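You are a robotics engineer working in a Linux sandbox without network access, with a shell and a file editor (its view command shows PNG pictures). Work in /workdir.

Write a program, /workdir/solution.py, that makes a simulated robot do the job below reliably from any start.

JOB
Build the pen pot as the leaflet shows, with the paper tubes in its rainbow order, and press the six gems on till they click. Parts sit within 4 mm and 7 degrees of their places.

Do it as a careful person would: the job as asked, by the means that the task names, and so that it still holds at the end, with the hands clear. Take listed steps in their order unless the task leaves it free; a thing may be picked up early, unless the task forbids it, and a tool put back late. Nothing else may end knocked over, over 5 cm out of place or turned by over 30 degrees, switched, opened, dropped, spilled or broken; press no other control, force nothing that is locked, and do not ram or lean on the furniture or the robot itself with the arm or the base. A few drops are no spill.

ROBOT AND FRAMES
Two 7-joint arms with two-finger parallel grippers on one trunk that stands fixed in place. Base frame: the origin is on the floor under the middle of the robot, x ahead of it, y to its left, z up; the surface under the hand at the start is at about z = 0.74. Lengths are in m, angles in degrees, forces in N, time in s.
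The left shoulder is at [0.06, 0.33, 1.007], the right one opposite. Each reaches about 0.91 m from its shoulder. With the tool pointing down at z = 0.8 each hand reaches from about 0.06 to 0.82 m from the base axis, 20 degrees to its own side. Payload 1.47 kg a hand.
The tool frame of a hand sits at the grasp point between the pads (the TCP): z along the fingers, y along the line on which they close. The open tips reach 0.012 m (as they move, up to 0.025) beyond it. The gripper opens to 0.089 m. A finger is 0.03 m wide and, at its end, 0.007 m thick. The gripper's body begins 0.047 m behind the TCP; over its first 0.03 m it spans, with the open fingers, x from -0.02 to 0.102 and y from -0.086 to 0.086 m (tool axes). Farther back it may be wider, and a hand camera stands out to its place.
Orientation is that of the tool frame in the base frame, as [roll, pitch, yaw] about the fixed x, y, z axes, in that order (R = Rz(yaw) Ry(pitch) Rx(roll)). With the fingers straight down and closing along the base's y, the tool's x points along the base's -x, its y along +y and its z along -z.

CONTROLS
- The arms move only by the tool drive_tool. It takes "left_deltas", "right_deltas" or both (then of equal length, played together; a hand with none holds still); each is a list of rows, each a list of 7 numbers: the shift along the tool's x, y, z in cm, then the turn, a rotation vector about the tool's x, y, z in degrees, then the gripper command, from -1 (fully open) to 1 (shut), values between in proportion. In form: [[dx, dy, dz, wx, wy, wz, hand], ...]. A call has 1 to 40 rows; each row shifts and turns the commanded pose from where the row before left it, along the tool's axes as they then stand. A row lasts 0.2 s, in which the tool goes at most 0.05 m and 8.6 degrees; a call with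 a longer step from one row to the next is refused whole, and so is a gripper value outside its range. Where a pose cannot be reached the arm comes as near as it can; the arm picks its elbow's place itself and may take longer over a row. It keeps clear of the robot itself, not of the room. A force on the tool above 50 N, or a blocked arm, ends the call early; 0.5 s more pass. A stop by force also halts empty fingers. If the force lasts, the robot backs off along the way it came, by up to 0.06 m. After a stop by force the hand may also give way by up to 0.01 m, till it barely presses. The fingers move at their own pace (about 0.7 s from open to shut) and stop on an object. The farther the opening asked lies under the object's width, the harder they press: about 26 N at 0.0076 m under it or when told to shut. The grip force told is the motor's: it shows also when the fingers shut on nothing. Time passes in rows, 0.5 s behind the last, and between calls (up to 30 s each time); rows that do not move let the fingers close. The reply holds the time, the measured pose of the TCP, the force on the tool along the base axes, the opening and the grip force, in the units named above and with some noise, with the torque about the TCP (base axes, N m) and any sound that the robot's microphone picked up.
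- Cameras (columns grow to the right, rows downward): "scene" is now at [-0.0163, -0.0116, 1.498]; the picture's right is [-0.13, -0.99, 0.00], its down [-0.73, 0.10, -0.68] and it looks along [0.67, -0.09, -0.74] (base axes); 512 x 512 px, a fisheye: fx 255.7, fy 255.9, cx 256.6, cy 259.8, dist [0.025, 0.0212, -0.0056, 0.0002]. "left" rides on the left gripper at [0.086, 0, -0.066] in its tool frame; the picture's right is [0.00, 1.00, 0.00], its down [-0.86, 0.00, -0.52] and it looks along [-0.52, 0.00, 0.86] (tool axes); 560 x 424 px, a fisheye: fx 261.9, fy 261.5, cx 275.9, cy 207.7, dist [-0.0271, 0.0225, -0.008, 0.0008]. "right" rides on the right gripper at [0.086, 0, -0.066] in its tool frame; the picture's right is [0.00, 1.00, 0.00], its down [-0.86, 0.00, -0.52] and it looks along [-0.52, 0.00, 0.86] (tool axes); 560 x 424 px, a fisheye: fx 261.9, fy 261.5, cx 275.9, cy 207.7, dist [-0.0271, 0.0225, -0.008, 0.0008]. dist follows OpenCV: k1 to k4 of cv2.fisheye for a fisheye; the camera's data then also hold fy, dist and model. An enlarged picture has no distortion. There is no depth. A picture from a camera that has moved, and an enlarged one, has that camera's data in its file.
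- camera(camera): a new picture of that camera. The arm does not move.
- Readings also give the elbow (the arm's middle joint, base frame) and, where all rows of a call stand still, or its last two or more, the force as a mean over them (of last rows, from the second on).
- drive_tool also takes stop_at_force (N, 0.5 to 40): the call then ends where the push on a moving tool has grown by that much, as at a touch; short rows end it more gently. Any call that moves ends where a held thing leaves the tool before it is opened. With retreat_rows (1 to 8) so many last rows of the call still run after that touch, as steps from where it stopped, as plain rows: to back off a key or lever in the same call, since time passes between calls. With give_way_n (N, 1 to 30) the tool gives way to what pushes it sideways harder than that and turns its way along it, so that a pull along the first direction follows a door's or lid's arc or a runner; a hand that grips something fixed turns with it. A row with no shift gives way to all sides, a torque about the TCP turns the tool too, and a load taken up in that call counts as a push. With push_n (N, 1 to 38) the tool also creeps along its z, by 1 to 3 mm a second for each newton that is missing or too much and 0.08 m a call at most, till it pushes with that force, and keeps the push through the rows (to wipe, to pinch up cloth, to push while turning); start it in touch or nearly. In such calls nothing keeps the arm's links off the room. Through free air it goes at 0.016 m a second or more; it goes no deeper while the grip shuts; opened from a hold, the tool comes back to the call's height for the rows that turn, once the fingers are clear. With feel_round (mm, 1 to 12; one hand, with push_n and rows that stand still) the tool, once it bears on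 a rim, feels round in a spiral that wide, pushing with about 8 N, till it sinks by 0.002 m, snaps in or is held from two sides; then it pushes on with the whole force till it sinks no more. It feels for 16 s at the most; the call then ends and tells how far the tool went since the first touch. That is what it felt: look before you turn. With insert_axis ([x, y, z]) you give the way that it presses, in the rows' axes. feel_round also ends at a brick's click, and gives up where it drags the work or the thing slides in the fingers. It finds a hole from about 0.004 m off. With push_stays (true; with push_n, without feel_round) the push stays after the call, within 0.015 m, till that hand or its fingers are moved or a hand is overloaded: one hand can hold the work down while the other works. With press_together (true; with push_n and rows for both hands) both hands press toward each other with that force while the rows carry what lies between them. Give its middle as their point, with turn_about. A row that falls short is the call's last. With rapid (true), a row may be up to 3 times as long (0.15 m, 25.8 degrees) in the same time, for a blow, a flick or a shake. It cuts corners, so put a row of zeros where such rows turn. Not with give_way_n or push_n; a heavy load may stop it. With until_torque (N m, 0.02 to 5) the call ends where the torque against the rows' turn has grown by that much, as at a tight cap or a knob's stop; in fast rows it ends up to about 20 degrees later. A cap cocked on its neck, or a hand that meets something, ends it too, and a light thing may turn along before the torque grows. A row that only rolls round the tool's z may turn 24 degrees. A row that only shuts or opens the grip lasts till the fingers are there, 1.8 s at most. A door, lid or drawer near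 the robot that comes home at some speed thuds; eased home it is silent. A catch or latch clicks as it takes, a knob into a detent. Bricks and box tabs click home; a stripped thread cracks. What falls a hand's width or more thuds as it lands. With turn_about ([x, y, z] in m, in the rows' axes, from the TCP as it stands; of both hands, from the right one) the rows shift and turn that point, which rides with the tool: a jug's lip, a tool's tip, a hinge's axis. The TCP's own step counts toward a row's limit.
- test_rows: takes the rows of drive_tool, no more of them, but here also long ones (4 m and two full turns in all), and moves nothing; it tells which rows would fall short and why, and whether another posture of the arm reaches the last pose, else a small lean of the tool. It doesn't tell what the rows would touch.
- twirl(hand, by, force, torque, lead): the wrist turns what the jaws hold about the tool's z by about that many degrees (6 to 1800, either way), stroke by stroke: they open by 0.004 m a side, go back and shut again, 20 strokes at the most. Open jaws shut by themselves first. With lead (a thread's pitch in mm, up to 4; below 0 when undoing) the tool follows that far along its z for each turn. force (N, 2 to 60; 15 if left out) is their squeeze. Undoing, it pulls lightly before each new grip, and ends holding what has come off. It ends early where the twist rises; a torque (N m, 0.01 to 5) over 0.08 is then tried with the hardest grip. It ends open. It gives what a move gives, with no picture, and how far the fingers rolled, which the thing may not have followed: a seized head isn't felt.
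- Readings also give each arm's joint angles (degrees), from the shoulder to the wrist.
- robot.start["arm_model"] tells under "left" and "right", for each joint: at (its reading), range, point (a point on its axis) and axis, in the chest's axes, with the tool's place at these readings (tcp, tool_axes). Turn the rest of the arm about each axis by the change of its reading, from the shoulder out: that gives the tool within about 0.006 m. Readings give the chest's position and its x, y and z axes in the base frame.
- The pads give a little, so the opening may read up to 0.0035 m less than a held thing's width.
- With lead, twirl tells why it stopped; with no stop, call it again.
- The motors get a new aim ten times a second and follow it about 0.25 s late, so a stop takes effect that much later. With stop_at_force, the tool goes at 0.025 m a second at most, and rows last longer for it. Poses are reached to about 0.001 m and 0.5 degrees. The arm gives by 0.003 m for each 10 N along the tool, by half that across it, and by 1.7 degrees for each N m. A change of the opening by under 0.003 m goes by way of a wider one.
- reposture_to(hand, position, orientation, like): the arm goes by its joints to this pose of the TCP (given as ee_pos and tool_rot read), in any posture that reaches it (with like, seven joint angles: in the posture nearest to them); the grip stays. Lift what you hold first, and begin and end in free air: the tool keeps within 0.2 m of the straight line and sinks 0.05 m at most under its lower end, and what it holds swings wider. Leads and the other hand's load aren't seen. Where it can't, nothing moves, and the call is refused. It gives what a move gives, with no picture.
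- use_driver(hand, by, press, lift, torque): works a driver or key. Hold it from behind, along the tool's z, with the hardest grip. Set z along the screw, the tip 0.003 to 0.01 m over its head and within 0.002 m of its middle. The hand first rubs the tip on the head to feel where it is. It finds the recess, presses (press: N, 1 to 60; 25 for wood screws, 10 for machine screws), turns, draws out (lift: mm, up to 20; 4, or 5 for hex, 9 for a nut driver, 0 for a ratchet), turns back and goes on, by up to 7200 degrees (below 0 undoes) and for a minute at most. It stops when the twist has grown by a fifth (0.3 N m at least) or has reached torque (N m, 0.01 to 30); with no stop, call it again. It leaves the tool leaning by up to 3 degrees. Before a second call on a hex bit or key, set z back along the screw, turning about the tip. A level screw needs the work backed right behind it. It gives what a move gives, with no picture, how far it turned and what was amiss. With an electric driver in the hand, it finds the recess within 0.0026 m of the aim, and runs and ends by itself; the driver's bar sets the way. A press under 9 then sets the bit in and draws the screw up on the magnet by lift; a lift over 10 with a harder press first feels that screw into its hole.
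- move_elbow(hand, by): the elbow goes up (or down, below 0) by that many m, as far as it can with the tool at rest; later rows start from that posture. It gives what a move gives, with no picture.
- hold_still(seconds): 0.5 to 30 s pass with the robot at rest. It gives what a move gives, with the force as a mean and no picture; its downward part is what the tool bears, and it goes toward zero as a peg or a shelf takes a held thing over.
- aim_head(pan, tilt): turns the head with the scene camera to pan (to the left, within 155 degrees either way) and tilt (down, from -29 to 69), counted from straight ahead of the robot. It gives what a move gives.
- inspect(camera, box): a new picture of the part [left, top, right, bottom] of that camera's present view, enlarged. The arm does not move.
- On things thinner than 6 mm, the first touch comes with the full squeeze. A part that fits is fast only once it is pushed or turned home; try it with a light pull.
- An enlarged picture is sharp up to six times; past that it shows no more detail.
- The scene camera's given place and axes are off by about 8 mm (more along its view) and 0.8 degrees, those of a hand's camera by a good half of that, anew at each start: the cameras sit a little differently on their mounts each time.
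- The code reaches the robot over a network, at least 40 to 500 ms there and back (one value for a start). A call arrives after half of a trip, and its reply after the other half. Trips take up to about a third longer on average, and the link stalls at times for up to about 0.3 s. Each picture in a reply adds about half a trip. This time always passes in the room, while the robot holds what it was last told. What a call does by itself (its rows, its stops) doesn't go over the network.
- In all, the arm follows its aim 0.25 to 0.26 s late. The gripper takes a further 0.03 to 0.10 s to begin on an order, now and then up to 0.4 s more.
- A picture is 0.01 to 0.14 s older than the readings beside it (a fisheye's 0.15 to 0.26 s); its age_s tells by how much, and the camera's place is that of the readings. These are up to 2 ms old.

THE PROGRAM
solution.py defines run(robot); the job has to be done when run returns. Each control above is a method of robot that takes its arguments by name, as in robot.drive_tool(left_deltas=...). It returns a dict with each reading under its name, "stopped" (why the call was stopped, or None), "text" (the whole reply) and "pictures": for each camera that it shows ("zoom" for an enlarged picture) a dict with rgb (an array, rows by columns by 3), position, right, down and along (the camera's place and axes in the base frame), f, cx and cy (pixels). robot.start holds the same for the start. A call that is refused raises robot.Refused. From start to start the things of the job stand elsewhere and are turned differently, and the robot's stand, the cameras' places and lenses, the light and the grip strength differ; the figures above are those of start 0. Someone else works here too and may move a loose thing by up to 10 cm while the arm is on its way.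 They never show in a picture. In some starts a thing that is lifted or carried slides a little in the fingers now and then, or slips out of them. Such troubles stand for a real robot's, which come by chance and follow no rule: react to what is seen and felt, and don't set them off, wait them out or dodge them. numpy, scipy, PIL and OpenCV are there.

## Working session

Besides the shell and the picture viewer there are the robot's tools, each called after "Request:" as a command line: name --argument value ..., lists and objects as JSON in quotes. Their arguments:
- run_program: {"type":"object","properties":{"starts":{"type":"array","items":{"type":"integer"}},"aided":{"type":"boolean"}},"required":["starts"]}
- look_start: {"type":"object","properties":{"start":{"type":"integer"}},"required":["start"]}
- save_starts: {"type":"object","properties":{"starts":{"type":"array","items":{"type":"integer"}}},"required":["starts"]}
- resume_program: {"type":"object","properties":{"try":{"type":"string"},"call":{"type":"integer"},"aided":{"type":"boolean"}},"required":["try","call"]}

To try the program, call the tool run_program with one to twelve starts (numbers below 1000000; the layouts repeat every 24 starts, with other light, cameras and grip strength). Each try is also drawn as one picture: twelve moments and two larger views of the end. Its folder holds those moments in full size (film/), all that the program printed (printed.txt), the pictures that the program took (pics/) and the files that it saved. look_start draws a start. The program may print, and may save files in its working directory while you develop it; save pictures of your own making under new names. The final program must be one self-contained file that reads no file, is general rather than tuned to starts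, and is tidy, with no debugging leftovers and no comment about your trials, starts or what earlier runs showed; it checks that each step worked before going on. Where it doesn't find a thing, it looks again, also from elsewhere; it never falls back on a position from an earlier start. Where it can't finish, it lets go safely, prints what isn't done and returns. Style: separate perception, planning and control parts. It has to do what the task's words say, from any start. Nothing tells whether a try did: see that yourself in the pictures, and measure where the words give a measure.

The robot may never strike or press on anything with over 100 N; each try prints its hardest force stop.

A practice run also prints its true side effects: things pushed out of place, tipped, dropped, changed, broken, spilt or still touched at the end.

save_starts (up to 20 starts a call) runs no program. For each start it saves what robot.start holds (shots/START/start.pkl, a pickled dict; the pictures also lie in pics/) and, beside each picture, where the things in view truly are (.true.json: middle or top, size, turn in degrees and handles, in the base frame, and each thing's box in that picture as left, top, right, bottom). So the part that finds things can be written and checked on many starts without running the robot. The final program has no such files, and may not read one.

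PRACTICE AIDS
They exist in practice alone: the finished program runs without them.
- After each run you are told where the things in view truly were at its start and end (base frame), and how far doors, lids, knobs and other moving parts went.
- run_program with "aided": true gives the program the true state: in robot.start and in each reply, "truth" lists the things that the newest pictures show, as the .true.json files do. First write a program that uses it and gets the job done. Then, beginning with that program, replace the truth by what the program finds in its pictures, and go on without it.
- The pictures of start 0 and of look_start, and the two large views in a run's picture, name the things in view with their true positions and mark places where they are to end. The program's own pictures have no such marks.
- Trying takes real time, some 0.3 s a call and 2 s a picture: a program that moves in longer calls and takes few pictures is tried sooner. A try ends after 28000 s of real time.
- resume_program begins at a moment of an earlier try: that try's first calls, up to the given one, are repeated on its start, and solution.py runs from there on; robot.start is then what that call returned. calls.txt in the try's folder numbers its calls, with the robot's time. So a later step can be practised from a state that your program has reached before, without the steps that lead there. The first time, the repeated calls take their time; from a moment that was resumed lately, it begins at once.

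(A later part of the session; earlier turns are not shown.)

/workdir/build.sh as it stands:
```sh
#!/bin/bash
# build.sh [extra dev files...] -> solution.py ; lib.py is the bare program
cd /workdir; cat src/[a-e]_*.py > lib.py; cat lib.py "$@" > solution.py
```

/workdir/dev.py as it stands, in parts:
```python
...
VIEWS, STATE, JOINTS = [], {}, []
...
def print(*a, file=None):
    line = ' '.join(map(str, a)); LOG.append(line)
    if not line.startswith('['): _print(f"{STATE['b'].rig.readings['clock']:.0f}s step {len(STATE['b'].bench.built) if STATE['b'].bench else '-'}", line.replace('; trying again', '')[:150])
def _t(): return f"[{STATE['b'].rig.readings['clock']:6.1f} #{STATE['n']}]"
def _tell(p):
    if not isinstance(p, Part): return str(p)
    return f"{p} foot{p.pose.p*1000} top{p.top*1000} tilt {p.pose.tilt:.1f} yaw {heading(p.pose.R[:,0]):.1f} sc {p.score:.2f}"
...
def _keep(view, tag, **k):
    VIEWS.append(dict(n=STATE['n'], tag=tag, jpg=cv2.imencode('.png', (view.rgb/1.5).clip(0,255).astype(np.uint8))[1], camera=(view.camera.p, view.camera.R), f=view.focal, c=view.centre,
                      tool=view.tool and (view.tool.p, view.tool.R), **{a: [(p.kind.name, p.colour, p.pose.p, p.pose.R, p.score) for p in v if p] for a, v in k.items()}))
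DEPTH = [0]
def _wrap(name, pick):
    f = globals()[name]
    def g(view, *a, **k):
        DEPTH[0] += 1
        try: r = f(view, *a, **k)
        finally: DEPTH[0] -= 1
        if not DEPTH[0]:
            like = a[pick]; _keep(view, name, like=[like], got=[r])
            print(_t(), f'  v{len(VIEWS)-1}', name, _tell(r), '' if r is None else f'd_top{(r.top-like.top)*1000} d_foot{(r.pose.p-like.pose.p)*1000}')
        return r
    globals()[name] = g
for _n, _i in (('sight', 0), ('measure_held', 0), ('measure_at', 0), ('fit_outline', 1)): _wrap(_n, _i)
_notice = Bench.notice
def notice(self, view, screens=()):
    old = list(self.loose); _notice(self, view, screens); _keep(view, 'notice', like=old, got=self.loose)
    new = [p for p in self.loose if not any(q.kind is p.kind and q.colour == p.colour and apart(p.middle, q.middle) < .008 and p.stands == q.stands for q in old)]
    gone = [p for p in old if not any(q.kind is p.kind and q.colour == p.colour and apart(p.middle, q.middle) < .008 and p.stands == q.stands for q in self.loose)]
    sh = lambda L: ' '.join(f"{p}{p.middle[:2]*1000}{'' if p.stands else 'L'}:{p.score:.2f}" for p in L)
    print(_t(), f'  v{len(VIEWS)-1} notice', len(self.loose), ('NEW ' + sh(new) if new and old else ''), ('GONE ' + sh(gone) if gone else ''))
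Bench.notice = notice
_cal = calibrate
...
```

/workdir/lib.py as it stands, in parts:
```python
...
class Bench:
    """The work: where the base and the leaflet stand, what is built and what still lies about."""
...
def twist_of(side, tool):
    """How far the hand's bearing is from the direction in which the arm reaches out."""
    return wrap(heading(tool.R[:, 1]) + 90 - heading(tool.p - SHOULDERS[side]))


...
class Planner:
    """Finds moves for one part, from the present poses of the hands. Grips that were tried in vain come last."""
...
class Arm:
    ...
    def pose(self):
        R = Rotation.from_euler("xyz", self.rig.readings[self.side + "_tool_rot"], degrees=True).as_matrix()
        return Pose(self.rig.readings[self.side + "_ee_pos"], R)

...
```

```bash
cd /workdir && python - <<'E'
s=open('dev.py').read()
old=s[s.index('def _wrap(name, pick):'):s.index('_notice = Bench.notice')]
new='''def _wrap(name, pick):
    f = globals()[name]
    def g(view, *a, **k):
        DEPTH[0] += 1
        try: r = f(view, *a, **k)
        finally: DEPTH[0] -= 1
        if not DEPTH[0]:
            like = a[pick]; vs = view if isinstance(view, list) else [view]
            for v in vs: _keep(v, name, like=[like], got=[r])
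            print(_t(), f'  v{len(VIEWS)-1}', name, f'x{len(vs)}' * (len(vs) > 1), _tell(r), '' if r is None else f'd_top{(r.top-like.top)*1000} d_foot{(r.pose.p-like.pose.p)*1000}')
        return r
    globals()[name] = g
for _n, _i in (('sight', 0), ('measure_held', 0), ('measure_at', 0), ('fit_outline', 0), ('measure_fallen', 0)): _wrap(_n, _i)
_next = Planner.next_move
def next_move(self, goals):
    t = time.process_time(); m = _next(self, goals)
    print(_t(), '  plan', f'{time.process_time()-t:.1f}s picks {len(self.picks)}', m and f"{m.side} cost {m.cost:.1f} tool tilt {180-m.pick.tilt:.0f} twist {twist_of(m.side, m.pick):.0f} " + ('direct' if m.goals is goals else f'to tilts {sorted({round(g.tilt) for g in m.goals})}'))
    return m
Planner.next_move = next_move
'''
s=s.replace(old,new)
open('dev.py','w').write(s)
E
./build.sh dev.py && python -c "import solution" && cat test_plan.py && (timeout 500 python test_plan.py edge 8; timeout 300 python test_plan.py stand 8) 2>&1 | tail -40
```

```text
from tl import *
import json
def world(s):
    t=json.load(open(f'shots/{s}/pics/000_scene.true.json'))['things']
    tb=np.array([x['centre'] for x in t if x['name']=='paper tube']); b=np.array([tb[:,0].min()+.005,(tb[:,1].max()+tb[:,1].min())/2,.748])
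    B=Bench(Pose(b),Leaflet(Pose(b+[.175,0,-.008]),.23)); n=0
    for x in t:
        k={'paper tube':TUBE,'card liner':LINER,'stud collar':COLLAR,'press-on gem':GEM}[x['name']]
        col={LINER:'brown',COLLAR:'black',GEM:'pink'}.get(k) or RAINBOW[n//2]; n+=k is TUBE
        B.loose.append(Part(k,col,Pose([*x['centre'][:2],x['foot_top_z'][0]],turn(UP,x['yaw'])),1))
    return B
def lean(p): return np.degrees(np.arctan2(p.R[2,0],-p.R[2,2]))
def desc(side,p): return f'{side[0]}{twist_of(side,p):.0f}/{lean(p):.0f}'
def advance(B,n):
    for step in range(n):
        k,c=STEPS[step]; ps=B.known(k,c)
        if ps:
            B.revise(ps[0])
            if k is TUBE: B.pegs.append(Part(STORE_PEG,'',ps[0].pose))
        B.built[step]=B.seated(step)
def chain(B,p,step):
    out=[]; hands=dict(PARKING); B.loose.append(p); T=0
    for stage in range(5):
        goals=release_poses(B,step); t=time.time(); m=Planner(B,p,hands).next_move(goals); T=max(T,time.time()-t)
        if not m: out.append('NONE'); break
        g=gripped(m.pick,p); cost,goal=Judge(B,p.kind,p).best_goal(m.side,m.pick,g,m.goals)
        if not goal: out.append('NOGOAL'); break
        pl=goal@g.inverse(); drop=max(B.mat-lowest_of(pl,HOLDS[p.kind].loose),0)
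        out.append(f'{desc(m.side,m.pick)}>{desc(m.side,pl)[1:]} t{goal.tilt:.0f} d{drop*1000:.0f}({m.cost:.1f})')
        if m.goals is goals: break
        t=goal.tilt; t=0 if t<53 or (t>170 and p.kind is TUBE) else 90 if t<118 else 130
        ax=turn(UP,heading(goal.axis))@turn(LEFT,t)@UP; mid=p.at(goal).middle; mid[2]=B.mat+rest_height(p.kind,ax)
        q=part_about(p.kind,p.colour,mid,ax,1); B.revise(p,q); p=q
    else: out.append('LOOP')
    return out,T
if __name__=='__main__':
  mode=sys.argv[1]; rng=np.random.default_rng(int(sys.argv[3]) if len(sys.argv)>3 else 0)
  for trial in range(int(sys.argv[2])):
    s=trial%12; B=world(s)
    step={'gem':rng.integers(14,20),'edge':rng.integers(14,20),'tube':rng.integers(0,12),'liner':12,'stand':rng.integers(14,20)}[mode]; advance(B,step); k,c=STEPS[step]
    if k is not GEM:
        o=B.known(k,c)[0]; B.revise(o)
        if k is TUBE: B.pegs.append(Part(STORE_PEG,'',o.pose))
    while True:
        tilt=rng.choice([90,90,130,130,180]) if mode=='gem' else 0 if mode=='stand' else 90
        ax=turn(UP,rng.uniform(0,360))@turn(LEFT,tilt)@UP
        mid=B.base([rng.uniform(-.225,.14),rng.uniform(-.42,.42),0]) if k is not TUBE else o.pose.p+rng.uniform(0,.8)*(B.base.p-o.pose.p)+[*rng.normal(0,.04,2),0]
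        mid[2]=B.floor(mid)+rest_height(k,ax)
        if mode=='edge':
            tilt=rng.uniform(35,60); ax=turn(LEFT,-tilt)@UP; mid=B.base([-.19-.009,rng.uniform(-.38,.38),0]); mid[2]=B.mat-.008+rest_height(k,ax)
        p=part_about(k,c,mid,ax,1)
        if mode=='edge' or (np.linalg.norm(p.pose(k.shell)[:,None]-B.obstacles()[None],axis=2).min()>0.004 and apart(p.pose(k.shell),B.base.p).min()>.052 and np.ptp(B.floor(p.hull))==0 and B.leaflet.clearance(p.hull).min()>0): break
    out,T=chain(B,p,step)
    if out==['NONE'] and k is TUBE:
        B.revise(p)
        for st in range(12):
            if st!=step and st not in B.built:
                o=B.known(*STEPS[st])[0]; B.revise(o); B.pegs.append(Part(STORE_PEG,'',o.pose)); B.built[st]=B.seated(st)
        out,T=chain(B,p,step); out=['later']+out
    print(s,step,(mid-B.base.p)[:2]*1000,f't{tilt:.0f} h{heading(ax):.0f}',' | '.join(out),f'{T:.1f}s',flush=True)
0 17 [-199.   81.] t58 h180 r-36/5>-38/-23 t30 d0(6.4) | r7/6>-37/6 t0 d0(2.3) 1.9s
1 18 [-199.  -354.5] t56 h180 r12/-5>-18/-31 t30 d0(5.7) | r12/-0>2/-0 t0 d0(1.3) 1.2s
2 18 [-199.  -358.5] t46 h180 r12/-5>-3/-21 t30 d0(5.2) | r12/-0>2/-0 t0 d0(1.3) 1.6s
3 14 [-199.   365.4] t60 h180 l-11/0>49/-30 t30 d0(6.2) | l-41/12>-4/12 t0 d0(2.0) 1.4s
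4 18 [-199.    19.3] t53 h180 l37/5>25/-18 t30 d0(6.1) | r-25/12>1/12 t0 d0(2.1) 1.9s
5 15 [-199.  -135.4] t49 h180 r-29/5>-37/-14 t30 d0(6.3) | l23/18>24/18 t0 d0(2.3) 2.7s
6 17 [-199.  -316.1] t51 h180 r-10/-10>-0/-31 t30 d0(6.1) | r-15/-0>-67/-0 t0 d0(2.8) 1.7s
7 18 [-199.  -265.8] t43 h180 r-2/-20>-2/-33 t30 d0(6.6) | r-2/-0>-2/-0 t0 d0(1.3) 1.1s
0 15 [-219.   263.1] t0 h0 r40/12>12/12 t0 d0(4.4) 0.3s
1 17 [-26.6 365.5] t0 h0 l-13/6>1/6 t0 d0(1.4) 0.2s
2 14 [-212.7  192.9] t0 h0 r-51/-12>-68/-12 t0 d0(4.1) 0.3s
3 19 [-115.6  -64.9] t0 h0 l4/6>-34/6 t0 d0(5.4) 0.8s
4 14 [11.2 96.9] t0 h0 l-25/24>-0/24 t0 d0(4.2) 0.2s
5 19 [ 25.2 126.4] t0 h0 l-1/6>-34/6 t0 d0(5.5) 0.3s
6 16 [-47.7 327.2] t0 h0 l-20/-0>-64/-0 t0 d0(2.0) 0.2s
7 16 [-107.5   79.2] t0 h0 r-13/6>61/6 t0 d0(2.3) 0.7s
```

Request:
run_program --starts '[4,11,0,2]'

```text
start 4: the program ran to its end; ended at 853 s after 498 calls; force stops 0; side effects: none; picture: runs/022_start4/film.png
truly, at the start (base frame, m): paper tube middle [0.69, 0.2, 0.795], turned -90.0 degrees; paper tube middle [0.69, -0.145, 0.795], turned -90.0 degrees; paper tube middle [0.76, 0.135, 0.795], turned -90.0 degrees; paper tube middle [0.76, -0.21, 0.795], turned -90.0 degrees; paper tube middle [0.76, 0.265, 0.795], turned -90.0 degrees; paper tube middle [0.69, -0.275, 0.795], turned -90.0 degrees; paper tube middle [0.76, -0.145, 0.795], turned -90.0 degrees; paper tube middle [0.76, 0.2, 0.795], turned -90.0 degrees; paper tube middle [0.69, -0.21, 0.795], turned -90.0 degrees; paper tube middle [0.69, 0.135, 0.795], turned -90.0 degrees; paper tube middle [0.76, -0.275, 0.795], turned -90.0 degrees; paper tube middle [0.69, 0.265, 0.795], turned -90.0 degrees; card liner middle [0.513, -0.094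, 0.795], turned 124.0 degrees; stud collar middle [0.536, 0.309, 0.76], turned 121.0 degrees; press-on gem middle [0.678, -0.176, 0.754], turned -19.0 degrees; press-on gem middle [0.712, -0.248, 0.754], turned 2.0 degrees
truly, at the end (base frame, m): paper tube middle [0.695, 0.025, 0.808], turned -75.0 degrees; paper tube middle [0.71, -0.03, 0.807], turned -69.0 degrees; paper tube middle [0.669, 0.011, 0.807], turned -124.0 degrees; paper tube middle [0.721, 0.011, 0.808], turned -108.0 degrees; paper tube middle [0.68, -0.03, 0.808], turned 49.0 degrees; paper tube middle [0.695, -0.034, 0.808], turned -71.0 degrees; paper tube middle [0.68, 0.022, 0.807], turned -108.0 degrees; paper tube middle [0.721, -0.019, 0.807], turned -73.0 degrees; paper tube middle [0.665, -0.004, 0.807], turned -30.0 degrees; paper tube middle [0.669, -0.019, 0.807], turned -71.0 degrees; paper tube middle [0.71, 0.022, 0.807], turned -67.0 degrees; card liner middle [0.696, -0.004, 0.807], turned 151.0 degrees; stud collar middle [0.695, -0.003, 0.856], turned 152.0 degrees; press-on gem middle [0.696, -0.034, 0.869], turned 3.0 degrees; press-on gem middle [0.668, -0.019, 0.869], turned 31.0 degrees; press-on gem middle [0.667, 0.012, 0.87], turned 75.0 degrees
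243s step 5 the purple tube slipped out of the fingers
283s step 5 the right arm did not get through: it fell short
852s step 20 The pen pot is built.

start 11: the program ran to its end; ended at 744 s after 502 calls; force stops 0; side effects: none; picture: runs/022_start11/film.png
truly, at the start (base frame, m): paper tube middle [0.59, 0.2, 0.795], turned -90.0 degrees; paper tube middle [0.59, -0.145, 0.795], turned -90.0 degrees; paper tube middle [0.66, 0.135, 0.795], turned -90.0 degrees; paper tube middle [0.66, -0.21, 0.795], turned -90.0 degrees; paper tube middle [0.66, 0.265, 0.795], turned -90.0 degrees; paper tube middle [0.59, -0.275, 0.795], turned -90.0 degrees; paper tube middle [0.66, -0.145, 0.795], turned -90.0 degrees; paper tube middle [0.66, 0.2, 0.795], turned -90.0 degrees; paper tube middle [0.59, -0.21, 0.795], turned -90.0 degrees; paper tube middle [0.59, 0.135, 0.795], turned -90.0 degrees; paper tube middle [0.66, -0.275, 0.795], turned -90.0 degrees; paper tube middle [0.59, 0.265, 0.795], turned -90.0 degrees; card liner middle [0.692, -0.04, 0.795], turned -175.0 degrees; stud collar middle [0.439, 0.127, 0.76], turned 174.0 degrees; press-on gem middle [0.692, 0.08, 0.754], turned -144.0 degrees; press-on gem middle [0.616, -0.078, 0.754], turned -179.0 degrees
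truly, at the end (base frame, m): paper tube middle [0.595, 0.026, 0.808], turned -89.0 degrees; paper tube middle [0.61, -0.03, 0.808], turned -75.0 degrees; paper tube middle [0.569, 0.011, 0.807], turned -107.0 degrees; paper tube middle [0.625, -0.004, 0.807], turned -72.0 degrees; paper tube middle [0.569, -0.019, 0.807], turned -106.0 degrees; paper tube middle [0.61, 0.022, 0.807], turned -71.0 degrees; paper tube middle [0.595, -0.034, 0.808], turned -98.0 degrees; paper tube middle [0.581, 0.022, 0.807], turned -106.0 degrees; paper tube middle [0.621, -0.019, 0.807], turned -71.0 degrees; paper tube middle [0.565, -0.004, 0.808], turned -97.0 degrees; paper tube middle [0.621, 0.011, 0.807], turned -72.0 degrees; paper tube middle [0.58, -0.03, 0.808], turned -108.0 degrees; card liner middle [0.595, -0.005, 0.807], turned -145.0 degrees; stud collar middle [0.595, -0.002, 0.856], turned 149.0 degrees; press-on gem middle [0.622, -0.018, 0.869], turned -98.0 degrees; press-on gem middle [0.595, -0.033, 0.869], turned 180.0 degrees
634s step 19 the gem is not where it was seen
744s step 20 The pen pot is built.

start 0: the program ran to its end; ended at 521 s after 359 calls; force stops 0; side effects: none; picture: runs/022_start0/film.png
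truly, at the start (base frame, m): paper tube middle [0.69, 0.1, 0.795], turned -90.0 degrees; paper tube middle [0.69, -0.245, 0.795], turned -90.0 degrees; paper tube middle [0.76, 0.035, 0.795], turned -90.0 degrees; paper tube middle [0.76, -0.31, 0.795], turned -90.0 degrees; paper tube middle [0.76, 0.165, 0.795], turned -90.0 degrees; paper tube middle [0.69, -0.375, 0.795], turned -90.0 degrees; paper tube middle [0.76, -0.245, 0.795], turned -90.0 degrees; paper tube middle [0.76, 0.1, 0.795], turned -90.0 degrees; paper tube middle [0.69, -0.31, 0.795], turned -90.0 degrees; paper tube middle [0.69, 0.035, 0.795], turned -90.0 degrees; paper tube middle [0.76, -0.375, 0.795], turned -90.0 degrees; paper tube middle [0.69, 0.165, 0.795], turned -90.0 degrees; card liner middle [0.676, 0.254, 0.795], turned -178.0 degrees; stud collar middle [0.793, 0.245, 0.76], turned -180.0 degrees; press-on gem middle [0.649, -0.369, 0.754], turned -109.0 degrees; press-on gem middle [0.568, -0.419, 0.754], turned -146.0 degrees
truly, at the end (base frame, m): paper tube middle [0.695, -0.075, 0.807], turned -124.0 degrees; paper tube middle [0.71, -0.13, 0.807], turned -90.0 degrees; paper tube middle [0.669, -0.089, 0.807], turned -102.0 degrees; paper tube middle [0.725, -0.105, 0.808], turned -101.0 degrees; paper tube middle [0.669, -0.119, 0.807], turned -107.0 degrees; paper tube middle [0.71, -0.079, 0.807], turned -90.0 degrees; paper tube middle [0.695, -0.134, 0.807], turned -89.0 degrees; paper tube middle [0.68, -0.078, 0.807], turned -71.0 degrees; paper tube middle [0.721, -0.12, 0.807], turned -101.0 degrees; paper tube middle [0.665, -0.104, 0.808], turned -75.0 degrees; paper tube middle [0.721, -0.09, 0.807], turned -91.0 degrees; paper tube middle [0.68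, -0.13, 0.807], turned -77.0 degrees; card liner middle [0.695, -0.105, 0.807], turned -148.0 degrees; stud collar middle [0.697, -0.104, 0.856], turned 150.0 degrees; press-on gem middle [0.724, -0.12, 0.869], turned -124.0 degrees; press-on gem middle [0.697, -0.136, 0.869], turned -131.0 degrees
521s step 20 The pen pot is built.

start 2: the program ran to its end; ended at 610 s after 367 calls; force stops 0; side effects: none; picture: runs/022_start2/film.png
truly, at the start (base frame, m): paper tube middle [0.64, 0.15, 0.795], turned -90.0 degrees; paper tube middle [0.64, -0.195, 0.795], turned -90.0 degrees; paper tube middle [0.71, 0.085, 0.795], turned -90.0 degrees; paper tube middle [0.71, -0.26, 0.795], turned -90.0 degrees; paper tube middle [0.71, 0.215, 0.795], turned -90.0 degrees; paper tube middle [0.64, -0.325, 0.795], turned -90.0 degrees; paper tube middle [0.71, -0.195, 0.795], turned -90.0 degrees; paper tube middle [0.71, 0.15, 0.795], turned -90.0 degrees; paper tube middle [0.64, -0.26, 0.795], turned -90.0 degrees; paper tube middle [0.64, 0.085, 0.795], turned -90.0 degrees; paper tube middle [0.71, -0.325, 0.795], turned -90.0 degrees; paper tube middle [0.64, 0.215, 0.795], turned -90.0 degrees; card liner middle [0.469, -0.036, 0.795], turned -66.0 degrees; stud collar middle [0.47, 0.124, 0.76], turned 5.0 degrees; press-on gem middle [0.661, -0.377, 0.754], turned -53.0 degrees; press-on gem middle [0.533, 0.009, 0.754], turned 80.0 degrees
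truly, at the end (base frame, m): paper tube middle [0.645, -0.024, 0.807], turned -101.0 degrees; paper tube middle [0.66, -0.081, 0.807], turned -93.0 degrees; paper tube middle [0.619, -0.039, 0.807], turned -90.0 degrees; paper tube middle [0.675, -0.054, 0.807], turned -94.0 degrees; paper tube middle [0.619, -0.07, 0.807], turned -90.0 degrees; paper tube middle [0.66, -0.029, 0.807], turned -106.0 degrees; paper tube middle [0.645, -0.084, 0.807], turned -94.0 degrees; paper tube middle [0.63, -0.028, 0.807], turned -105.0 degrees; paper tube middle [0.671, -0.069, 0.807], turned -86.0 degrees; paper tube middle [0.615, -0.055, 0.807], turned -89.0 degrees; paper tube middle [0.671, -0.039, 0.807], turned -87.0 degrees; paper tube middle [0.63, -0.081, 0.807], turned -112.0 degrees; card liner middle [0.646, -0.055, 0.807], turned -49.0 degrees; stud collar middle [0.646, -0.054, 0.856], turned 30.0 degrees; press-on gem middle [0.673, -0.038, 0.869], turned -8.0 degrees; press-on gem middle [0.646, -0.085, 0.869], turned 65.0 degrees
610s step 20 The pen pot is built.
```

```bash
cd /workdir; cat lg.sh; ./lg.sh 022_start4 "slipped" 12 70 1 | cut -c1-210
```

```text
#!/bin/bash
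# lg.sh run pattern before after
grep -m${5:-1} -B${3:-6} -A${4:-4} "$2" runs/$1/log.txt | sed 's/\([0-9]\)\. /\1 /g; s/  */ /g; s/ yaw [-0-9.]*//; s/d_foot.*//' | cut -c1-190
[ 207.7 #120] plan 0.0s picks 77 left cost 1.8 tool tilt 24 twist -25 direct
[ 210.1 #122] v34 sight blue tube foot[760.5 264.7 748 ] top[759.8 265.3 843 ] tilt 0.6 sc 0.95 d_top[-0.1 -1.2 0.1] 
[ 216.2 #125] took left twist -25 lean 24 open 0.014 direct
[ 219.6 #127] v35 measure_held blue tube foot[732.2 13.5 881.5] top[730.8 14 976.5] tilt 0.9 sc 0.95 d_top[ 0.3 -0.2 0.7] 
[ 225.7 #130] guarded from [-0.1 -0.2 12.6] to [ 0.6 0.4 -1 ] F [0.0, 0.2, -0.3] twist -4
[ 228.4 #133] v36 measure_at blue tube foot[721.3 9.9 762.8] top[721.5 9.9 857.8] tilt 0.1 sc 0.87 d_top[ 0.9 -0 2.8] 
[ 228.4 #133] STEP 5 purple tube foot[693.6 264.3 747.9] top[693.6 264.3 842.9] tilt 0.0 sc 0.95
[ 231.9 #135] v37 notice 15 
[ 231.9 #135] plan 0.0s picks 180 left cost 0.7 tool tilt 18 twist -24 direct
[ 234.4 #137] v38 sight purple tube foot[690.2 264.6 748 ] top[689.8 265.3 843 ] tilt 0.5 sc 0.97 d_top[ 1.1 -0.4 0.1] 
[ 240.3 #140] took left twist -25 lean 18 open 0.0141 direct
[ 243.4 #141] >> ['heard: thud']
the purple tube slipped out of the fingers; trying again
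[ 244.4 #142] >> ['stopped in row 1 (left hand): the held thing left the tool; the commanded p']
[ 253.8 #148] v39 measure_at purple tube foot[709.7 17.8 760 ] top[709 18.3 854.9] tilt 0.5 sc 0.42 d_top[-0.7 -2.5 0 ] 
[ 261.1 #156] v40 notice 15 NEW purple tube[728.2 31.7]:0.70 
[ 261.1 #156] STEP 5 purple tube foot[ 683.9 -274.3 747.9] top[ 683.9 -274.3 842.9] tilt 0.0 sc 0.90
[ 268.1 #158] v41 notice 15 
[ 268.1 #158] plan 0.0s picks 181 right cost 2.0 tool tilt 24 twist 40 direct
[ 270.6 #160] v42 sight purple tube foot[ 690.4 -275 748 ] top[ 689.9 -275.1 843 ] tilt 0.3 sc 0.96 d_top[0.6 0.5 0 ] 
[ 275.2 #162] took right twist 40 lean 24 open 0.0143 direct
[ 278.8 #164] v43 measure_held purple tube foot[718.9 32.4 880.9] top[718.3 32.9 975.9] tilt 0.5 sc 0.94 d_top[1 0.8 2.4] 
the right arm did not get through: it fell short; trying again
[ 297.5 #171] guarded from [ 0.6 -1.4 33.7] to [ 0.2 -1.3 -0.3] F [-0.2, 0.1, 0.0] twist 40
[ 300.5 #174] v44 sight None 
[ 310.2 #180] v45 measure_at purple tube foot[707.3 19.1 759.9] top[707.6 19.1 854.9] tilt 0.2 sc 0.44 d_top[-2.2 -1.7 -0 ] 
[ 317.5 #188] v46 notice 15 NEW purple tube[ 657.7 -320 ]L:0.60 GONE purple tube[ 691.6 -275.6]:1.00
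[ 317.5 #188] STEP 5 purple tube foot[728.2 31.7 747.9] top[728.2 31.7 842.9] tilt 0.0 sc 0.70
[ 325.2 #190] v47 notice 15 
[ 325.2 #190] plan 0.0s picks 13 right cost 4.3 tool tilt 30 twist 47 direct
[ 327.8 #192] v48 sight purple tube foot[714.3 33.7 747.9] top[714.6 33.9 842.9] tilt 0.2 sc 0.54 d_top[-13.6 2.3 0 ] 
[ 327.8 #192] plan 0.0s picks 26 left cost 3.6 tool tilt 24 twist -51 direct
[ 338.8 #197] v49 sight purple tube foot[710.9 35.3 748 ] top[710.9 36.1 843 ] tilt 0.5 sc 0.45 d_top[-3.6 2.1 0 ] 
[ 345.9 #201] took left twist -51 lean 24 open 0.0132 direct
[ 348.7 #203] v50 measure_held purple tube foot[719 29.1 888.1] top[717.2 31 983.1] tilt 1.6 sc 0.65 d_top[ 0.7 -0.8 9.2] 
[ 350.7 #205] v51 measure_held purple tube foot[717.1 31.2 883.3] top[717.8 30.6 978.3] tilt 0.5 sc 0.89 d_top[ 1.5 -1.5 5.4] 
[ 352.6 #207] v52 measure_held purple tube foot[716.1 31.7 878.6] top[716 31.9 973.6] tilt 0.1 sc 0.92 d_top[ 0.1 -0.1 0.3] 
[ 358.6 #210] guarded from [ 0.2 -0 13.7] to [ 0.1 -0.2 0.3] F [0.6, 0.2, -0.8] twist -20
[ 361.3 #213] v53 measure_at purple tube foot[709.7 22.1 762.6] top[710 21 857.6] tilt 0.7 sc 0.87 d_top[0.2 0.2 2.6] 
[ 361.3 #213] STEP 6 red tube foot[693.8 199.8 747.9] top[693.8 199.8 842.9] tilt 0.0 sc 0.98
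[ 364.1 #215] v54 notice 14 
[ 364.1 #215] plan 0.0s picks 180 left cost 0.4 tool tilt 18 twist -34 direct
[ 366.6 #217] v55 sight red tube foot[690 199.7 748 ] top[689.6 200.6 843 ] tilt 0.6 sc 0.95 d_top[ 0.6 -0.3 0.1] 
[ 373.9 #221] took left twist -33 lean 18 open 0.0143 direct
[ 376.9 #223] v56 measure_held red tube foot[697.2 34.4 877.5] top[696.1 35.3 972.5] tilt 0.9 sc 0.90 d_top[ 0.4 -0.3 0.6] 
[ 383.0 #226] guarded from [-0.1 0.2 12.7] to [-0.4 1.2 -0.6] F [0.7, 0.5, 0.6] twist -4
[ 385.8 #229] v57 measure_at red tube foot[694.8 25 762.4] top[695.3 25.2 857.4] tilt 0.3 sc 0.86 d_top[0.4 0.5 2.4] 
[ 385.8 #229] STEP 7 orange tube foot[761.4 200.3 747.9] top[761.4 200.3 842.9] tilt 0.0 sc 1.00
[ 388.5 #231] v58 notice 13 
[ 388.5 #231] plan 0.0s picks 69 left cost 0.5 tool tilt 18 twist -20 direct
[ 391.0 #233] v59 sight orange tube foot[760.1 199.6 748 ] top[759.7 200.3 843 ] tilt 0.5 sc 0.98 d_top[-1.9 -0.2 0.1] 
[ 397.0 #236] took left twist -20 lean 18 open 0.0141 direct
[ 399.9 #238] v60 measure_held orange tube foot[676.1 29.3 880.3] top[675.5 30.5 975.3] tilt 0.8 sc 0.91 d_top[ 0.2 -0.2 0.5] 
[ 406.1 #241] guarded from [ 0 0.2 13.5] to [-0.8 0.3 -0.1] F [-0.7, -0.4, -0.8] twist -3
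[ 408.9 #244] v61 measure_at orange tube foot[679.9 20.6 762.2] top[680.1 21 857.2] tilt 0.2 sc 0.89 d_top[-0 0.2 2.3] 
[ 408.9 #244] STEP 8 yellow tube foot[759.5 133.9 747.9] top[759.5 133.9 842.9] tilt 0.0 sc 0.99
[ 411.4 #246] v62 notice 12 
[ 411.4 #246] plan 0.0s picks 62 left cost 0.7 tool tilt 24 twist -15 direct
[ 413.8 #248] v63 sight yellow tube foot[760.3 134.6 748 ] top[759.7 135.3 843 ] tilt 0.6 sc 0.98 d_top[ 0.9 -0.5 0.1] 
[ 418.2 #250] took left twist -14 lean 24 open 0.0138 direct
[ 420.9 #252] v64 measure_held yellow tube foot[658 16.9 879.7] top[657.6 17.4 974.7] tilt 0.4 sc 0.94 d_top[ 0.3 -0.4 0.6] 
[ 427.0 #255] guarded from [-0.5 -0 12.9] to [ 0.1 -0.6 0 ] F [0.5, 0.4, -0.6] twist -17
[ 429.7 #258] v65 measure_at yellow tube foot[669.2 10 763 ] top[669.3 10.2 858 ] tilt 0.1 sc 1.00 d_top[-0 0.3 3 ] 
[ 429.7 #258] STEP 9 green tube foot[688.6 134 747.9] top[688.6 134 842.9] tilt 0.0 sc 0.98
[ 440.4 #263] v66 notice 11 
[ 440.4 #263] plan 0.1s picks 170 right cost 2.2 tool tilt 30 twist -7 direct
[ 442.9 #265] v67 sight green tube foot[689.8 134.9 747.9] top[689.9 135.1 842.9] tilt 0.2 sc 0.94 d_top[ 0.9 -1.5 0 ] 
[ 447.4 #267] took right twist -7 lean 30 open 0.0138 direct
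[ 450.3 #269] v68 measure_held green tube foot[652.9 -2.7 881.5] top[653.2 -3.9 976.5] tilt 0.8 sc 0.90 d_top[0.4 0.9 3 ] 
[ 452.4 #271] v69 measure_held green tube foot[652.5 -4.9 878.5] top[652.6 -5.2 973.5] tilt 0.2 sc 0.88 d_top[ 0 0 -0.] 
[ 462.6 #277] guarded from [ 0.3 -0 13.6] to [ 0 0.2 -0.4] F [-0.5, -0.5, 0.1] twist 47
[ 465.4 #280] v70 measure_at green tube foot[665.1 -2.9 762.7] top[664.6 -3.8 857.7] tilt 0.6 sc 0.84 d_top[-0.8 1.1 2.8] 
[ 465.4 #280] STEP 10 blue tube foot[ 752.5 -274.8 747.9] top[ 752.5 -274.8 842.9] tilt 0.0 sc 0.92
[ 468.6 #282] v71 notice 10 
[ 468.6 #282] plan 0.0s picks 80 right cost 0.7 tool tilt 18 twist 26 direct
[ 471.0 #284] v72 sight blue tube foot[ 760.4 -274.7 748 ] top[ 759.9 -274.7 843 ] tilt 0.3 sc 0.95 d_top[1.1 0.4 0 ] 
[ 475.6 #286] took right twist 26 lean 18 open 0.0141 direct
[ 478.9 #288] v73 measure_held blue tube foot[659.3 -24.3 881.3] top[658.2 -24.7 976.3] tilt 0.7 sc 0.92 d_top[0.1 0.3 0.3] 
[ 489.1 #294] guarded from [ 0.3 -1.4 13.7] to [-0.1 0.8 -0.3] F [1.1, 0.7, -0.1] twist 3
[ 491.8 #297] v74 measure_at blue tube foot[669.7 -19.5 762.9] top[669.8 -19.2 857.9] tilt 0.2 sc 1.00 d_top[0.5 0.5 2.9] 
[ 491.8 #297] STEP 11 purple tube foot[ 630.4 -358.9 754.9] top[ 684.9 -281 754.9] tilt 90.0 sc 0.60
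[ 495.1 #299] v75 notice 9 
[ 508.5 #305] v78 measure_fallen x3 purple tube foot[ 636.9 -363.2 754.9] top[ 687.9 -283 754.6] tilt 90.2 sc 0.95 d_top[-2.2 2 -0.3] 
```

View /workdir/runs/022_start4/film.png

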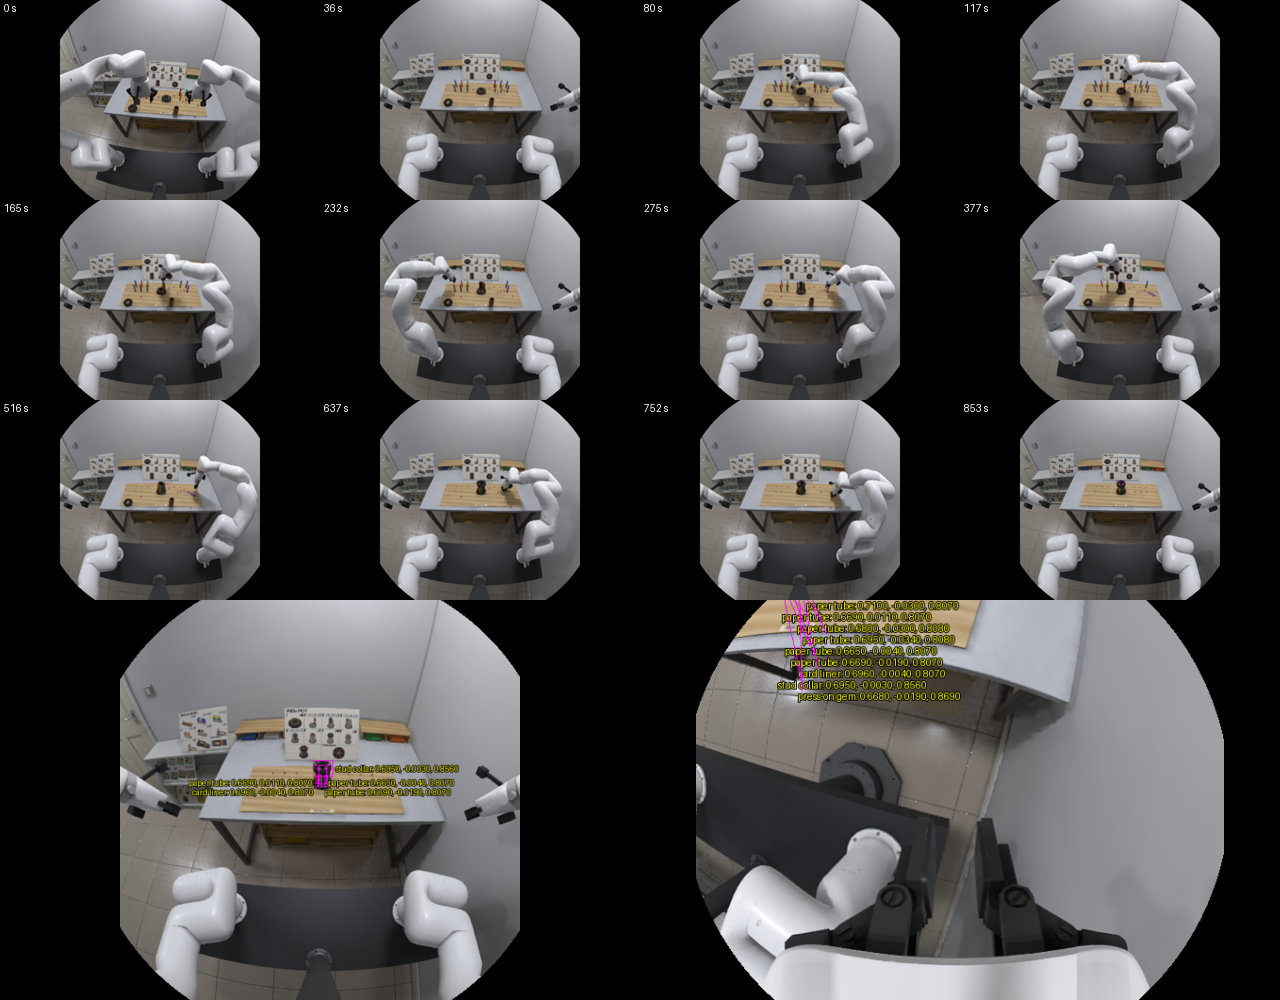

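```bash
cd /workdir && ./lg.sh 022_start4 "v78 measure_fallen" 0 22 1; echo ...; ./lg.sh 022_start4 "measure_fallen x. gem" 4 22 2;  sed -n 163,172p runs/022_start4/calls.txt | cut -c1-200; cat sv.py
```

```text
[ 508.5 #305] v78 measure_fallen x3 purple tube foot[ 636.9 -363.2 754.9] top[ 687.9 -283 754.6] tilt 90.2 sc 0.95 d_top[-2.2 2 -0.3] 
[ 508.5 #305] plan 1.6s picks 316 right cost 5.9 tool tilt 20 twist 54 to tilts [0, 180]
[ 522.5 #310] took right twist 54 lean -20 open 0.0134 ASIDE
[ 527.1 #312] v79 measure_held purple tube foot[ 615.6 -104.9 879.1] top[ 615.7 -105.5 974.1] tilt 0.4 sc 0.95 d_top[-0.1 -0.5 0.7] 
[ 533.3 #314] >> ['stopped in row 15 (right hand): the force on the tool changed by as much as']
[ 533.3 #314] guarded from [ 0.4 1.7 33.7] to [-0.8 -0.4 8.6] F [0.0, -0.1, 0.4] twist 70
[ 536.1 #317] v80 sight purple tube foot[ 614.5 -104.7 747.9] top[ 614.3 -104.9 842.9] tilt 0.2 sc 0.97 d_top[ 0 0.7 -0.6] 
[ 536.1 #317] STEP 11 purple tube foot[ 614.5 -104.7 747.9] top[ 614.3 -104.9 842.9] tilt 0.2 sc 0.97
[ 541.2 #320] v81 notice 9 
[ 541.2 #320] plan 0.0s picks 273 right cost 0.3 tool tilt 12 twist 23 direct
[ 543.7 #322] v82 sight purple tube foot[ 614.6 -105.4 747.9] top[ 614.3 -105.1 842.9] tilt 0.2 sc 1.00 d_top[ 0.5 -0.8 0 ] 
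[ 548.3 #324] took right twist 23 lean 12 open 0.0133 direct
[ 551.0 #326] v83 measure_held purple tube foot[674.3 -42.9 878.5] top[674.3 -42.6 973.5] tilt 0.2 sc 0.87 d_top[-0.1 0 0.5] 
[ 557.0 #329] guarded from [-0.1 0.4 13.3] to [ 0.1 0.6 -0.5] F [0.1, 0.4, -0.4] twist 4
[ 559.7 #332] v84 measure_at purple tube foot[679.7 -30.1 762.1] top[680.4 -29.6 857 ] tilt 0.5 sc 0.86 d_top[0.2 0.9 2.1] 
[ 559.7 #332] STEP 12 liner foot[509.8 -92.8 747.9] top[509.8 -92.8 841.9] tilt 0.0 sc 0.80
[ 563.2 #334] v85 notice 8 
[ 563.2 #334] plan 0.0s picks 382 right cost 0.9 tool tilt 18 twist -43 direct
[ 565.9 #336] v86 sight liner foot[513.1 -93.8 747.9] top[513.1 -93.8 841.9] tilt 0.0 sc 0.95 d_top[-2.1 0.4 -0 ] 
[ 570.5 #338] took right twist -43 lean 18 open 0.0419 direct
[ 573.6 #340] v87 measure_held liner foot[693.7 -4 879.8] top[694.6 -3.7 973.8] tilt 0.6 sc 0.88 d_top[-0 0.2 0.1] 
[ 585.1 #345] guarded from [ 0.2 0.8 85.2] to [ 0.2 0.3 -0.4] F [0.3, -0.1, 0.1] twist -12
[ 587.9 #348] v88 measure_at liner foot[694.6 -4.1 759.6] top[695.5 -4.1 853.6] tilt 0.5 sc 0.85 d_top[ 0.5 0.8 -0.3] 
...
[ 770.4 #455] STEP 19 gem foot[ 493.3 -284.6 739.9] top[ 493.3 -284.6 752.4] tilt 0.0 sc 0.71
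[ 774.0 #457] v118 notice 1 
[ 774.0 #457] plan 0.1s picks 7 right cost 14.4 tool tilt 24 twist -6 to tilts [0]
[ 777.7 #459] v119 sight None 
[ 791.9 #466] v122 measure_fallen x3 gem foot[ 500.9 -285 744.5] top[ 492.9 -284.8 754.1] tilt 39.8 sc 0.88 d_top[-2.7 0.2 1.7] 
[ 791.9 #466] plan 0.5s picks 20 right cost 6.2 tool tilt 0 twist -7 to tilts [0, 15, 30]
[ 806.5 #471] took right twist -7 lean 0 open 0.0143 ASIDE
[ 809.6 #473] v123 measure_held gem foot[ 575.4 -304.8 899.1] top[ 572.2 -304.8 911.1] tilt 15.1 sc 0.92 d_top[-0.7 0.3 0.5] 
[ 816.1 #475] >> ['stopped in row 15 (right hand): the force on the tool changed by as much as']
[ 816.1 #475] guarded from [-0.2 -0.2 32.7] to [-0 0.5 7.9] F [0.1, -0.7, 0.2] twist -3
[ 818.8 #478] v124 sight gem foot[ 578.1 -305.9 747.9] top[ 578.1 -305.9 760.4] tilt 0.0 sc 0.92 d_top[ 3 -1.4 -1.5] 
[ 818.8 #478] STEP 19 gem foot[ 578.1 -305.9 747.9] top[ 578.1 -305.9 760.4] tilt 0.0 sc 0.92
[ 823.5 #481] v125 notice 1 
[ 823.5 #481] plan 0.2s picks 206 right cost 4.9 tool tilt 6 twist 12 direct
[ 826.9 #483] v126 sight gem foot[ 578.7 -305.9 747.9] top[ 578.7 -305.9 760.4] tilt 0.0 sc 0.89 d_top[ 0.2 -0.1 0 ] 
[ 833.0 #486] took right twist 13 lean 6 open 0.0144 direct
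[ 836.8 #488] v127 measure_held gem foot[667.2 -20.3 895.5] top[667 -20.3 908 ] tilt 1.1 sc 0.86 d_top[-0 0.1 -0.1] 
[ 836.8 #489] v128 fit_outline collar foot[695.2 -1.7 844.2] top[695 -1.6 863.2] tilt 0.6 sc 0.93 d_top[ 0.2 0.3 -0.1] 
[ 844.2 #492] >> ['heard: snap', 'stopped in row 14 (right hand): the force on the tool changed by as much as']
[ 844.2 #492] guarded from [ 0.4 0.2 15.8] to [0.8 0.9 9.1] F [0.3, -0.5, 0.9] twist -27
[ 846.9 #495] v129 measure_at gem foot[668.3 -19.1 863.9] top[668.4 -19.1 876.4] tilt 0.2 sc 0.90 d_top[-0.1 -0.7 0.8] 
The pen pot is built.
[ 852.5 #498] end
163 278.8 s drive_tool
164 279.0 s inspect
165 281.3 s drive_tool
166 282.9 s drive_tool
167 285.8 s drive_tool
168 287.3 s drive_tool
169 290.9 s drive_tool
170 292.9 s drive_tool
171 297.5 s drive_tool
172 299.2 s drive_tool
"""sv.py run [indices or tag] : sheet of saved views with fits"""
from tl import *
KINDS={k.name:k for k in(TUBE,LINER,COLLAR,GEM)}
def load(run): return pickle.load(open(f'runs/{run}/views.pkl','rb'))
def view_of(d): return View(cv2.imdecode(d['jpg'],1).astype(np.float32)*1.5,Pose(*d['camera']),d['f'],d['c'],d['tool'] and Pose(*d['tool']))
def parts_of(d,key): return [Part(KINDS[k],c,Pose(p,R),s) for k,c,p,R,s in d.get(key,[])]
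if __name__=='__main__':
    ims=[]; size=400; cols=5; V=None
    for a in sys.argv[1:]:
        if a.startswith('s='): size=int(a[2:]); continue
        if a.startswith('c='): cols=int(a[2:]); continue
        if '_start' in a: V=load(a); continue
        idx=[int(a)] if a.isdigit() else range(*map(int,a.split(':'))) if ':' in a else [i for i,d in enumerate(V) if d['tag']==a]
        for i in idx:
            if i<len(V): ims.append(show(view_of(V[i]),parts_of(V[i],'got'),f"{i} {V[i]['tag']}",size))
    sheet(ims,min(cols,len(ims)))
```

```bash
cd /workdir && ./lg.sh 022_start11 "not where" 8 45 1
```

```text
[ 607.3 #419] >> ['heard: snap', 'stopped in row 8 (left hand): the force on the tool changed by as much as w']
[ 607.3 #419] guarded from [-0 0.1 14.8] to [-0.5 0.8 13.2] F [0.3, -0.1, -0.3] twist -88
[ 609.6 #422] v104 measure_at gem foot[568.3 13.7 863.3] top[568.2 13.7 875.8] tilt 0.5 sc 0.87 d_top[-1.2 2.1 0.3] 
[ 609.6 #422] STEP 19 gem foot[ 469.6 -101.2 755.8] top[ 478.2 -110 753.6] tilt 100.2 sc 0.86
[ 617.8 #427] v105 notice 1 NEW gem[ 473.6 -107.7]:0.55 GONE gem[ 473.9 -105.6]L:0.86
[ 617.8 #427] plan 0.4s picks 337 right cost 4.2 tool tilt 12 twist -28 direct
[ 621.9 #429] v106 sight None 
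[ 633.8 #436] v109 measure_fallen x3 None 
the gem is not where it was seen; trying again
[ 644.8 #442] v110 measure_at gem foot[567.9 -23.6 863.2] top[567.9 -23.6 875.7] tilt 0.1 sc 0.14 d_top[-1 -3.7 0 ] 
[ 650.3 #450] v111 notice 1 
[ 650.3 #450] STEP 19 gem foot[460.4 -44.8 748.4] top[460.4 -44.8 760.9] tilt 0.0 sc 0.19
[ 656.0 #452] v112 notice 1 
[ 656.0 #452] plan 0.3s picks 340 left cost 2.9 tool tilt 6 twist 14 direct
[ 659.1 #454] v113 sight None 
[ 675.5 #463] v116 measure_fallen x3 gem foot[450.8 -38.7 755.4] top[457.9 -49 755.5] tilt 89.5 sc 0.85 d_top[ 2.7 -4.5 -5.4] 
[ 675.5 #463] plan 2.5s picks 536 left cost 4.5 tool tilt 0 twist -12 to tilts [0, 15, 30]
[ 697.0 #471] took left twist -12 lean -0 open 0.0141 ASIDE
[ 701.3 #473] v117 measure_held gem foot[476.2 98.1 897.7] top[474.6 92 908.5] tilt 30.3 sc 0.88 d_top[ 0.6 -0.1 -0.2] 
[ 707.3 #475] >> ['stopped in row 16 (left hand): the force on the tool changed by as much as ']
[ 707.3 #475] guarded from [ 0 -0.6 31.3] to [-0.2 1.5 7.8] F [0.3, 0.7, 0.5] twist -77
[ 709.6 #478] v118 sight gem foot[476.6 101.6 748.7] top[476.5 102.5 761.2] tilt 4.1 sc 0.85 d_top[ 1.1 5.2 -2.1] 
[ 709.6 #478] STEP 19 gem foot[476.6 101.6 748.7] top[476.5 102.5 761.2] tilt 4.1 sc 0.85
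[ 714.8 #481] v119 notice 1 
[ 714.8 #481] plan 0.3s picks 334 left cost 3.2 tool tilt 6 twist -46 direct
[ 717.8 #483] v120 sight gem foot[476.1 102.1 748.4] top[476.1 102.1 760.9] tilt 0.0 sc 0.92 d_top[ 0.5 0.4 -0 ] 
[ 724.1 #487] took left twist -47 lean 6 open 0.0139 direct
[ 726.9 #489] v121 measure_held gem foot[566.6 -20.6 893.3] top[566.6 -20.5 905.8] tilt 0.4 sc 0.81 d_top[ 0.5 -0.1 -0.2] 
[ 726.9 #490] v122 fit_outline collar foot[595.3 -2.7 843.9] top[595.3 -2.5 862.9] tilt 0.5 sc 0.88 d_top[-1.1 2 -0.3] 
[ 736.6 #496] >> ['heard: snap', 'stopped in row 14 (left hand): the force on the tool changed by as much as ']
[ 736.6 #496] guarded from [-0.2 -0.8 15.3] to [ 0.8 -0.2 9.5] F [-0.2, -0.1, 1.1] twist -26
[ 739.1 #499] v123 measure_at gem foot[568 -17.8 863.8] top[568 -17.6 876.3] tilt 0.5 sc 0.88 d_top[ 0.5 -0.2 0.8] 
The pen pot is built.
[ 743.6 #502] end
```

```bash
cd /workdir && grep -n "measure_fallen\|ASIDE\|NEW\|GONE" runs/022_start11/log.txt | cut -c1-170; ./lg.sh 022_start11 "measure_fallen" 5 10 1; python sv.py 022_start11 97:110 111:119 s=300 c=7
```

```text
5:[  53.1 #32]   v12 notice 19 NEW liner[688.4 -38.6]:0.45 GONE liner[674.2 -41.5]:0.75
8:[  63.2 #38]   took right twist 51 lean -0 open 0.0138 ASIDE
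68:[ 234.2 #165]   v42 notice 13 NEW orange tube[660.8 200.2]:0.98 GONE orange tube[647. 191.]:0.86
92:[ 304.9 #219]   v54 notice 11 NEW gem[379.6  35.8]:0.70 
175:[ 557.8 #393]   v98 measure_fallen x3 gem foot[373.9  31.2 751.1] top[381.7  36.3 742.9] tilt 131.3 yaw -94.0 sc 0.88 d_top[ -0.1   1.  -10.1] d_foot[-7.9 -4.1 10.7]
177:[ 573.7 #398]   took left twist 77 lean -25 open 0.0147 ASIDE
192:[ 617.8 #427]   v105 notice 1 NEW gem[ 473.6 -107.7]:0.55 GONE gem[ 473.9 -105.6]L:0.86
195:[ 633.8 #436]   v109 measure_fallen x3 None 
203:[ 675.5 #463]   v116 measure_fallen x3 gem foot[450.8 -38.7 755.4] top[457.9 -49.  755.5] tilt 89.5 yaw 34.1 sc 0.85 d_top[ 2.7 -4.5 -5.4] d_foot[-4.4  5.8  7. ]
205:[ 697.0 #471]   took left twist -12 lean -0 open 0.0141 ASIDE
[ 534.6 #380] v93 measure_at gem foot[595.7 26.4 863.8] top[595.6 26.5 876.3] tilt 0.7 sc 0.89 d_top[0.7 0.7 0.6] 
[ 534.6 #380] STEP 18 gem foot[381.3 35.5 740.4] top[381.3 35.5 752.9] tilt 0.0 sc 0.40
[ 538.1 #382] v94 notice 2 
[ 538.1 #382] plan 0.0s picks 217 right cost 2.0 tool tilt 0 twist -49 direct
[ 540.9 #384] v95 sight None 
[ 557.8 #393] v98 measure_fallen x3 gem foot[373.9 31.2 751.1] top[381.7 36.3 742.9] tilt 131.3 sc 0.88 d_top[ -0.1 1 -10.1] 
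[ 557.8 #393] plan 2.7s picks 830 left cost 3.3 tool tilt 25 twist 77 to tilts [75, 90, 100]
[ 573.7 #398] took left twist 77 lean -25 open 0.0147 ASIDE
[ 578.1 #400] v99 measure_held gem foot[469.9 -99.3 905.3] top[ 478.7 -108 903.2] tilt 99.6 sc 0.86 d_top[-0.2 0.8 0.3] 
[ 583.8 #402] >> ['stopped in row 15 (left hand): the force on the tool changed by as much as ']
[ 583.8 #402] guarded from [ 1.1 1.9 34.7] to [-0.8 -1.4 6.9] F [-0.6, 0.0, 0.0] twist 1
[ 586.2 #404] STEP 18 gem foot[700.7 27.4 748.4] top[700.7 27.4 760.9] tilt 0.0 sc 1.00
[ 590.6 #407] v100 notice 2 
[ 590.6 #407] plan 0.0s picks 47 left cost 2.8 tool tilt 24 twist -65 direct
[ 593.1 #409] v101 sight gem foot[701.3 27.5 748.7] top[701.4 26.8 761.2] tilt 3.2 sc 0.86 d_top[ 0.1 -0.7 0.3] 
[ 598.2 #412] took left twist -65 lean 24 open 0.0142 direct
```

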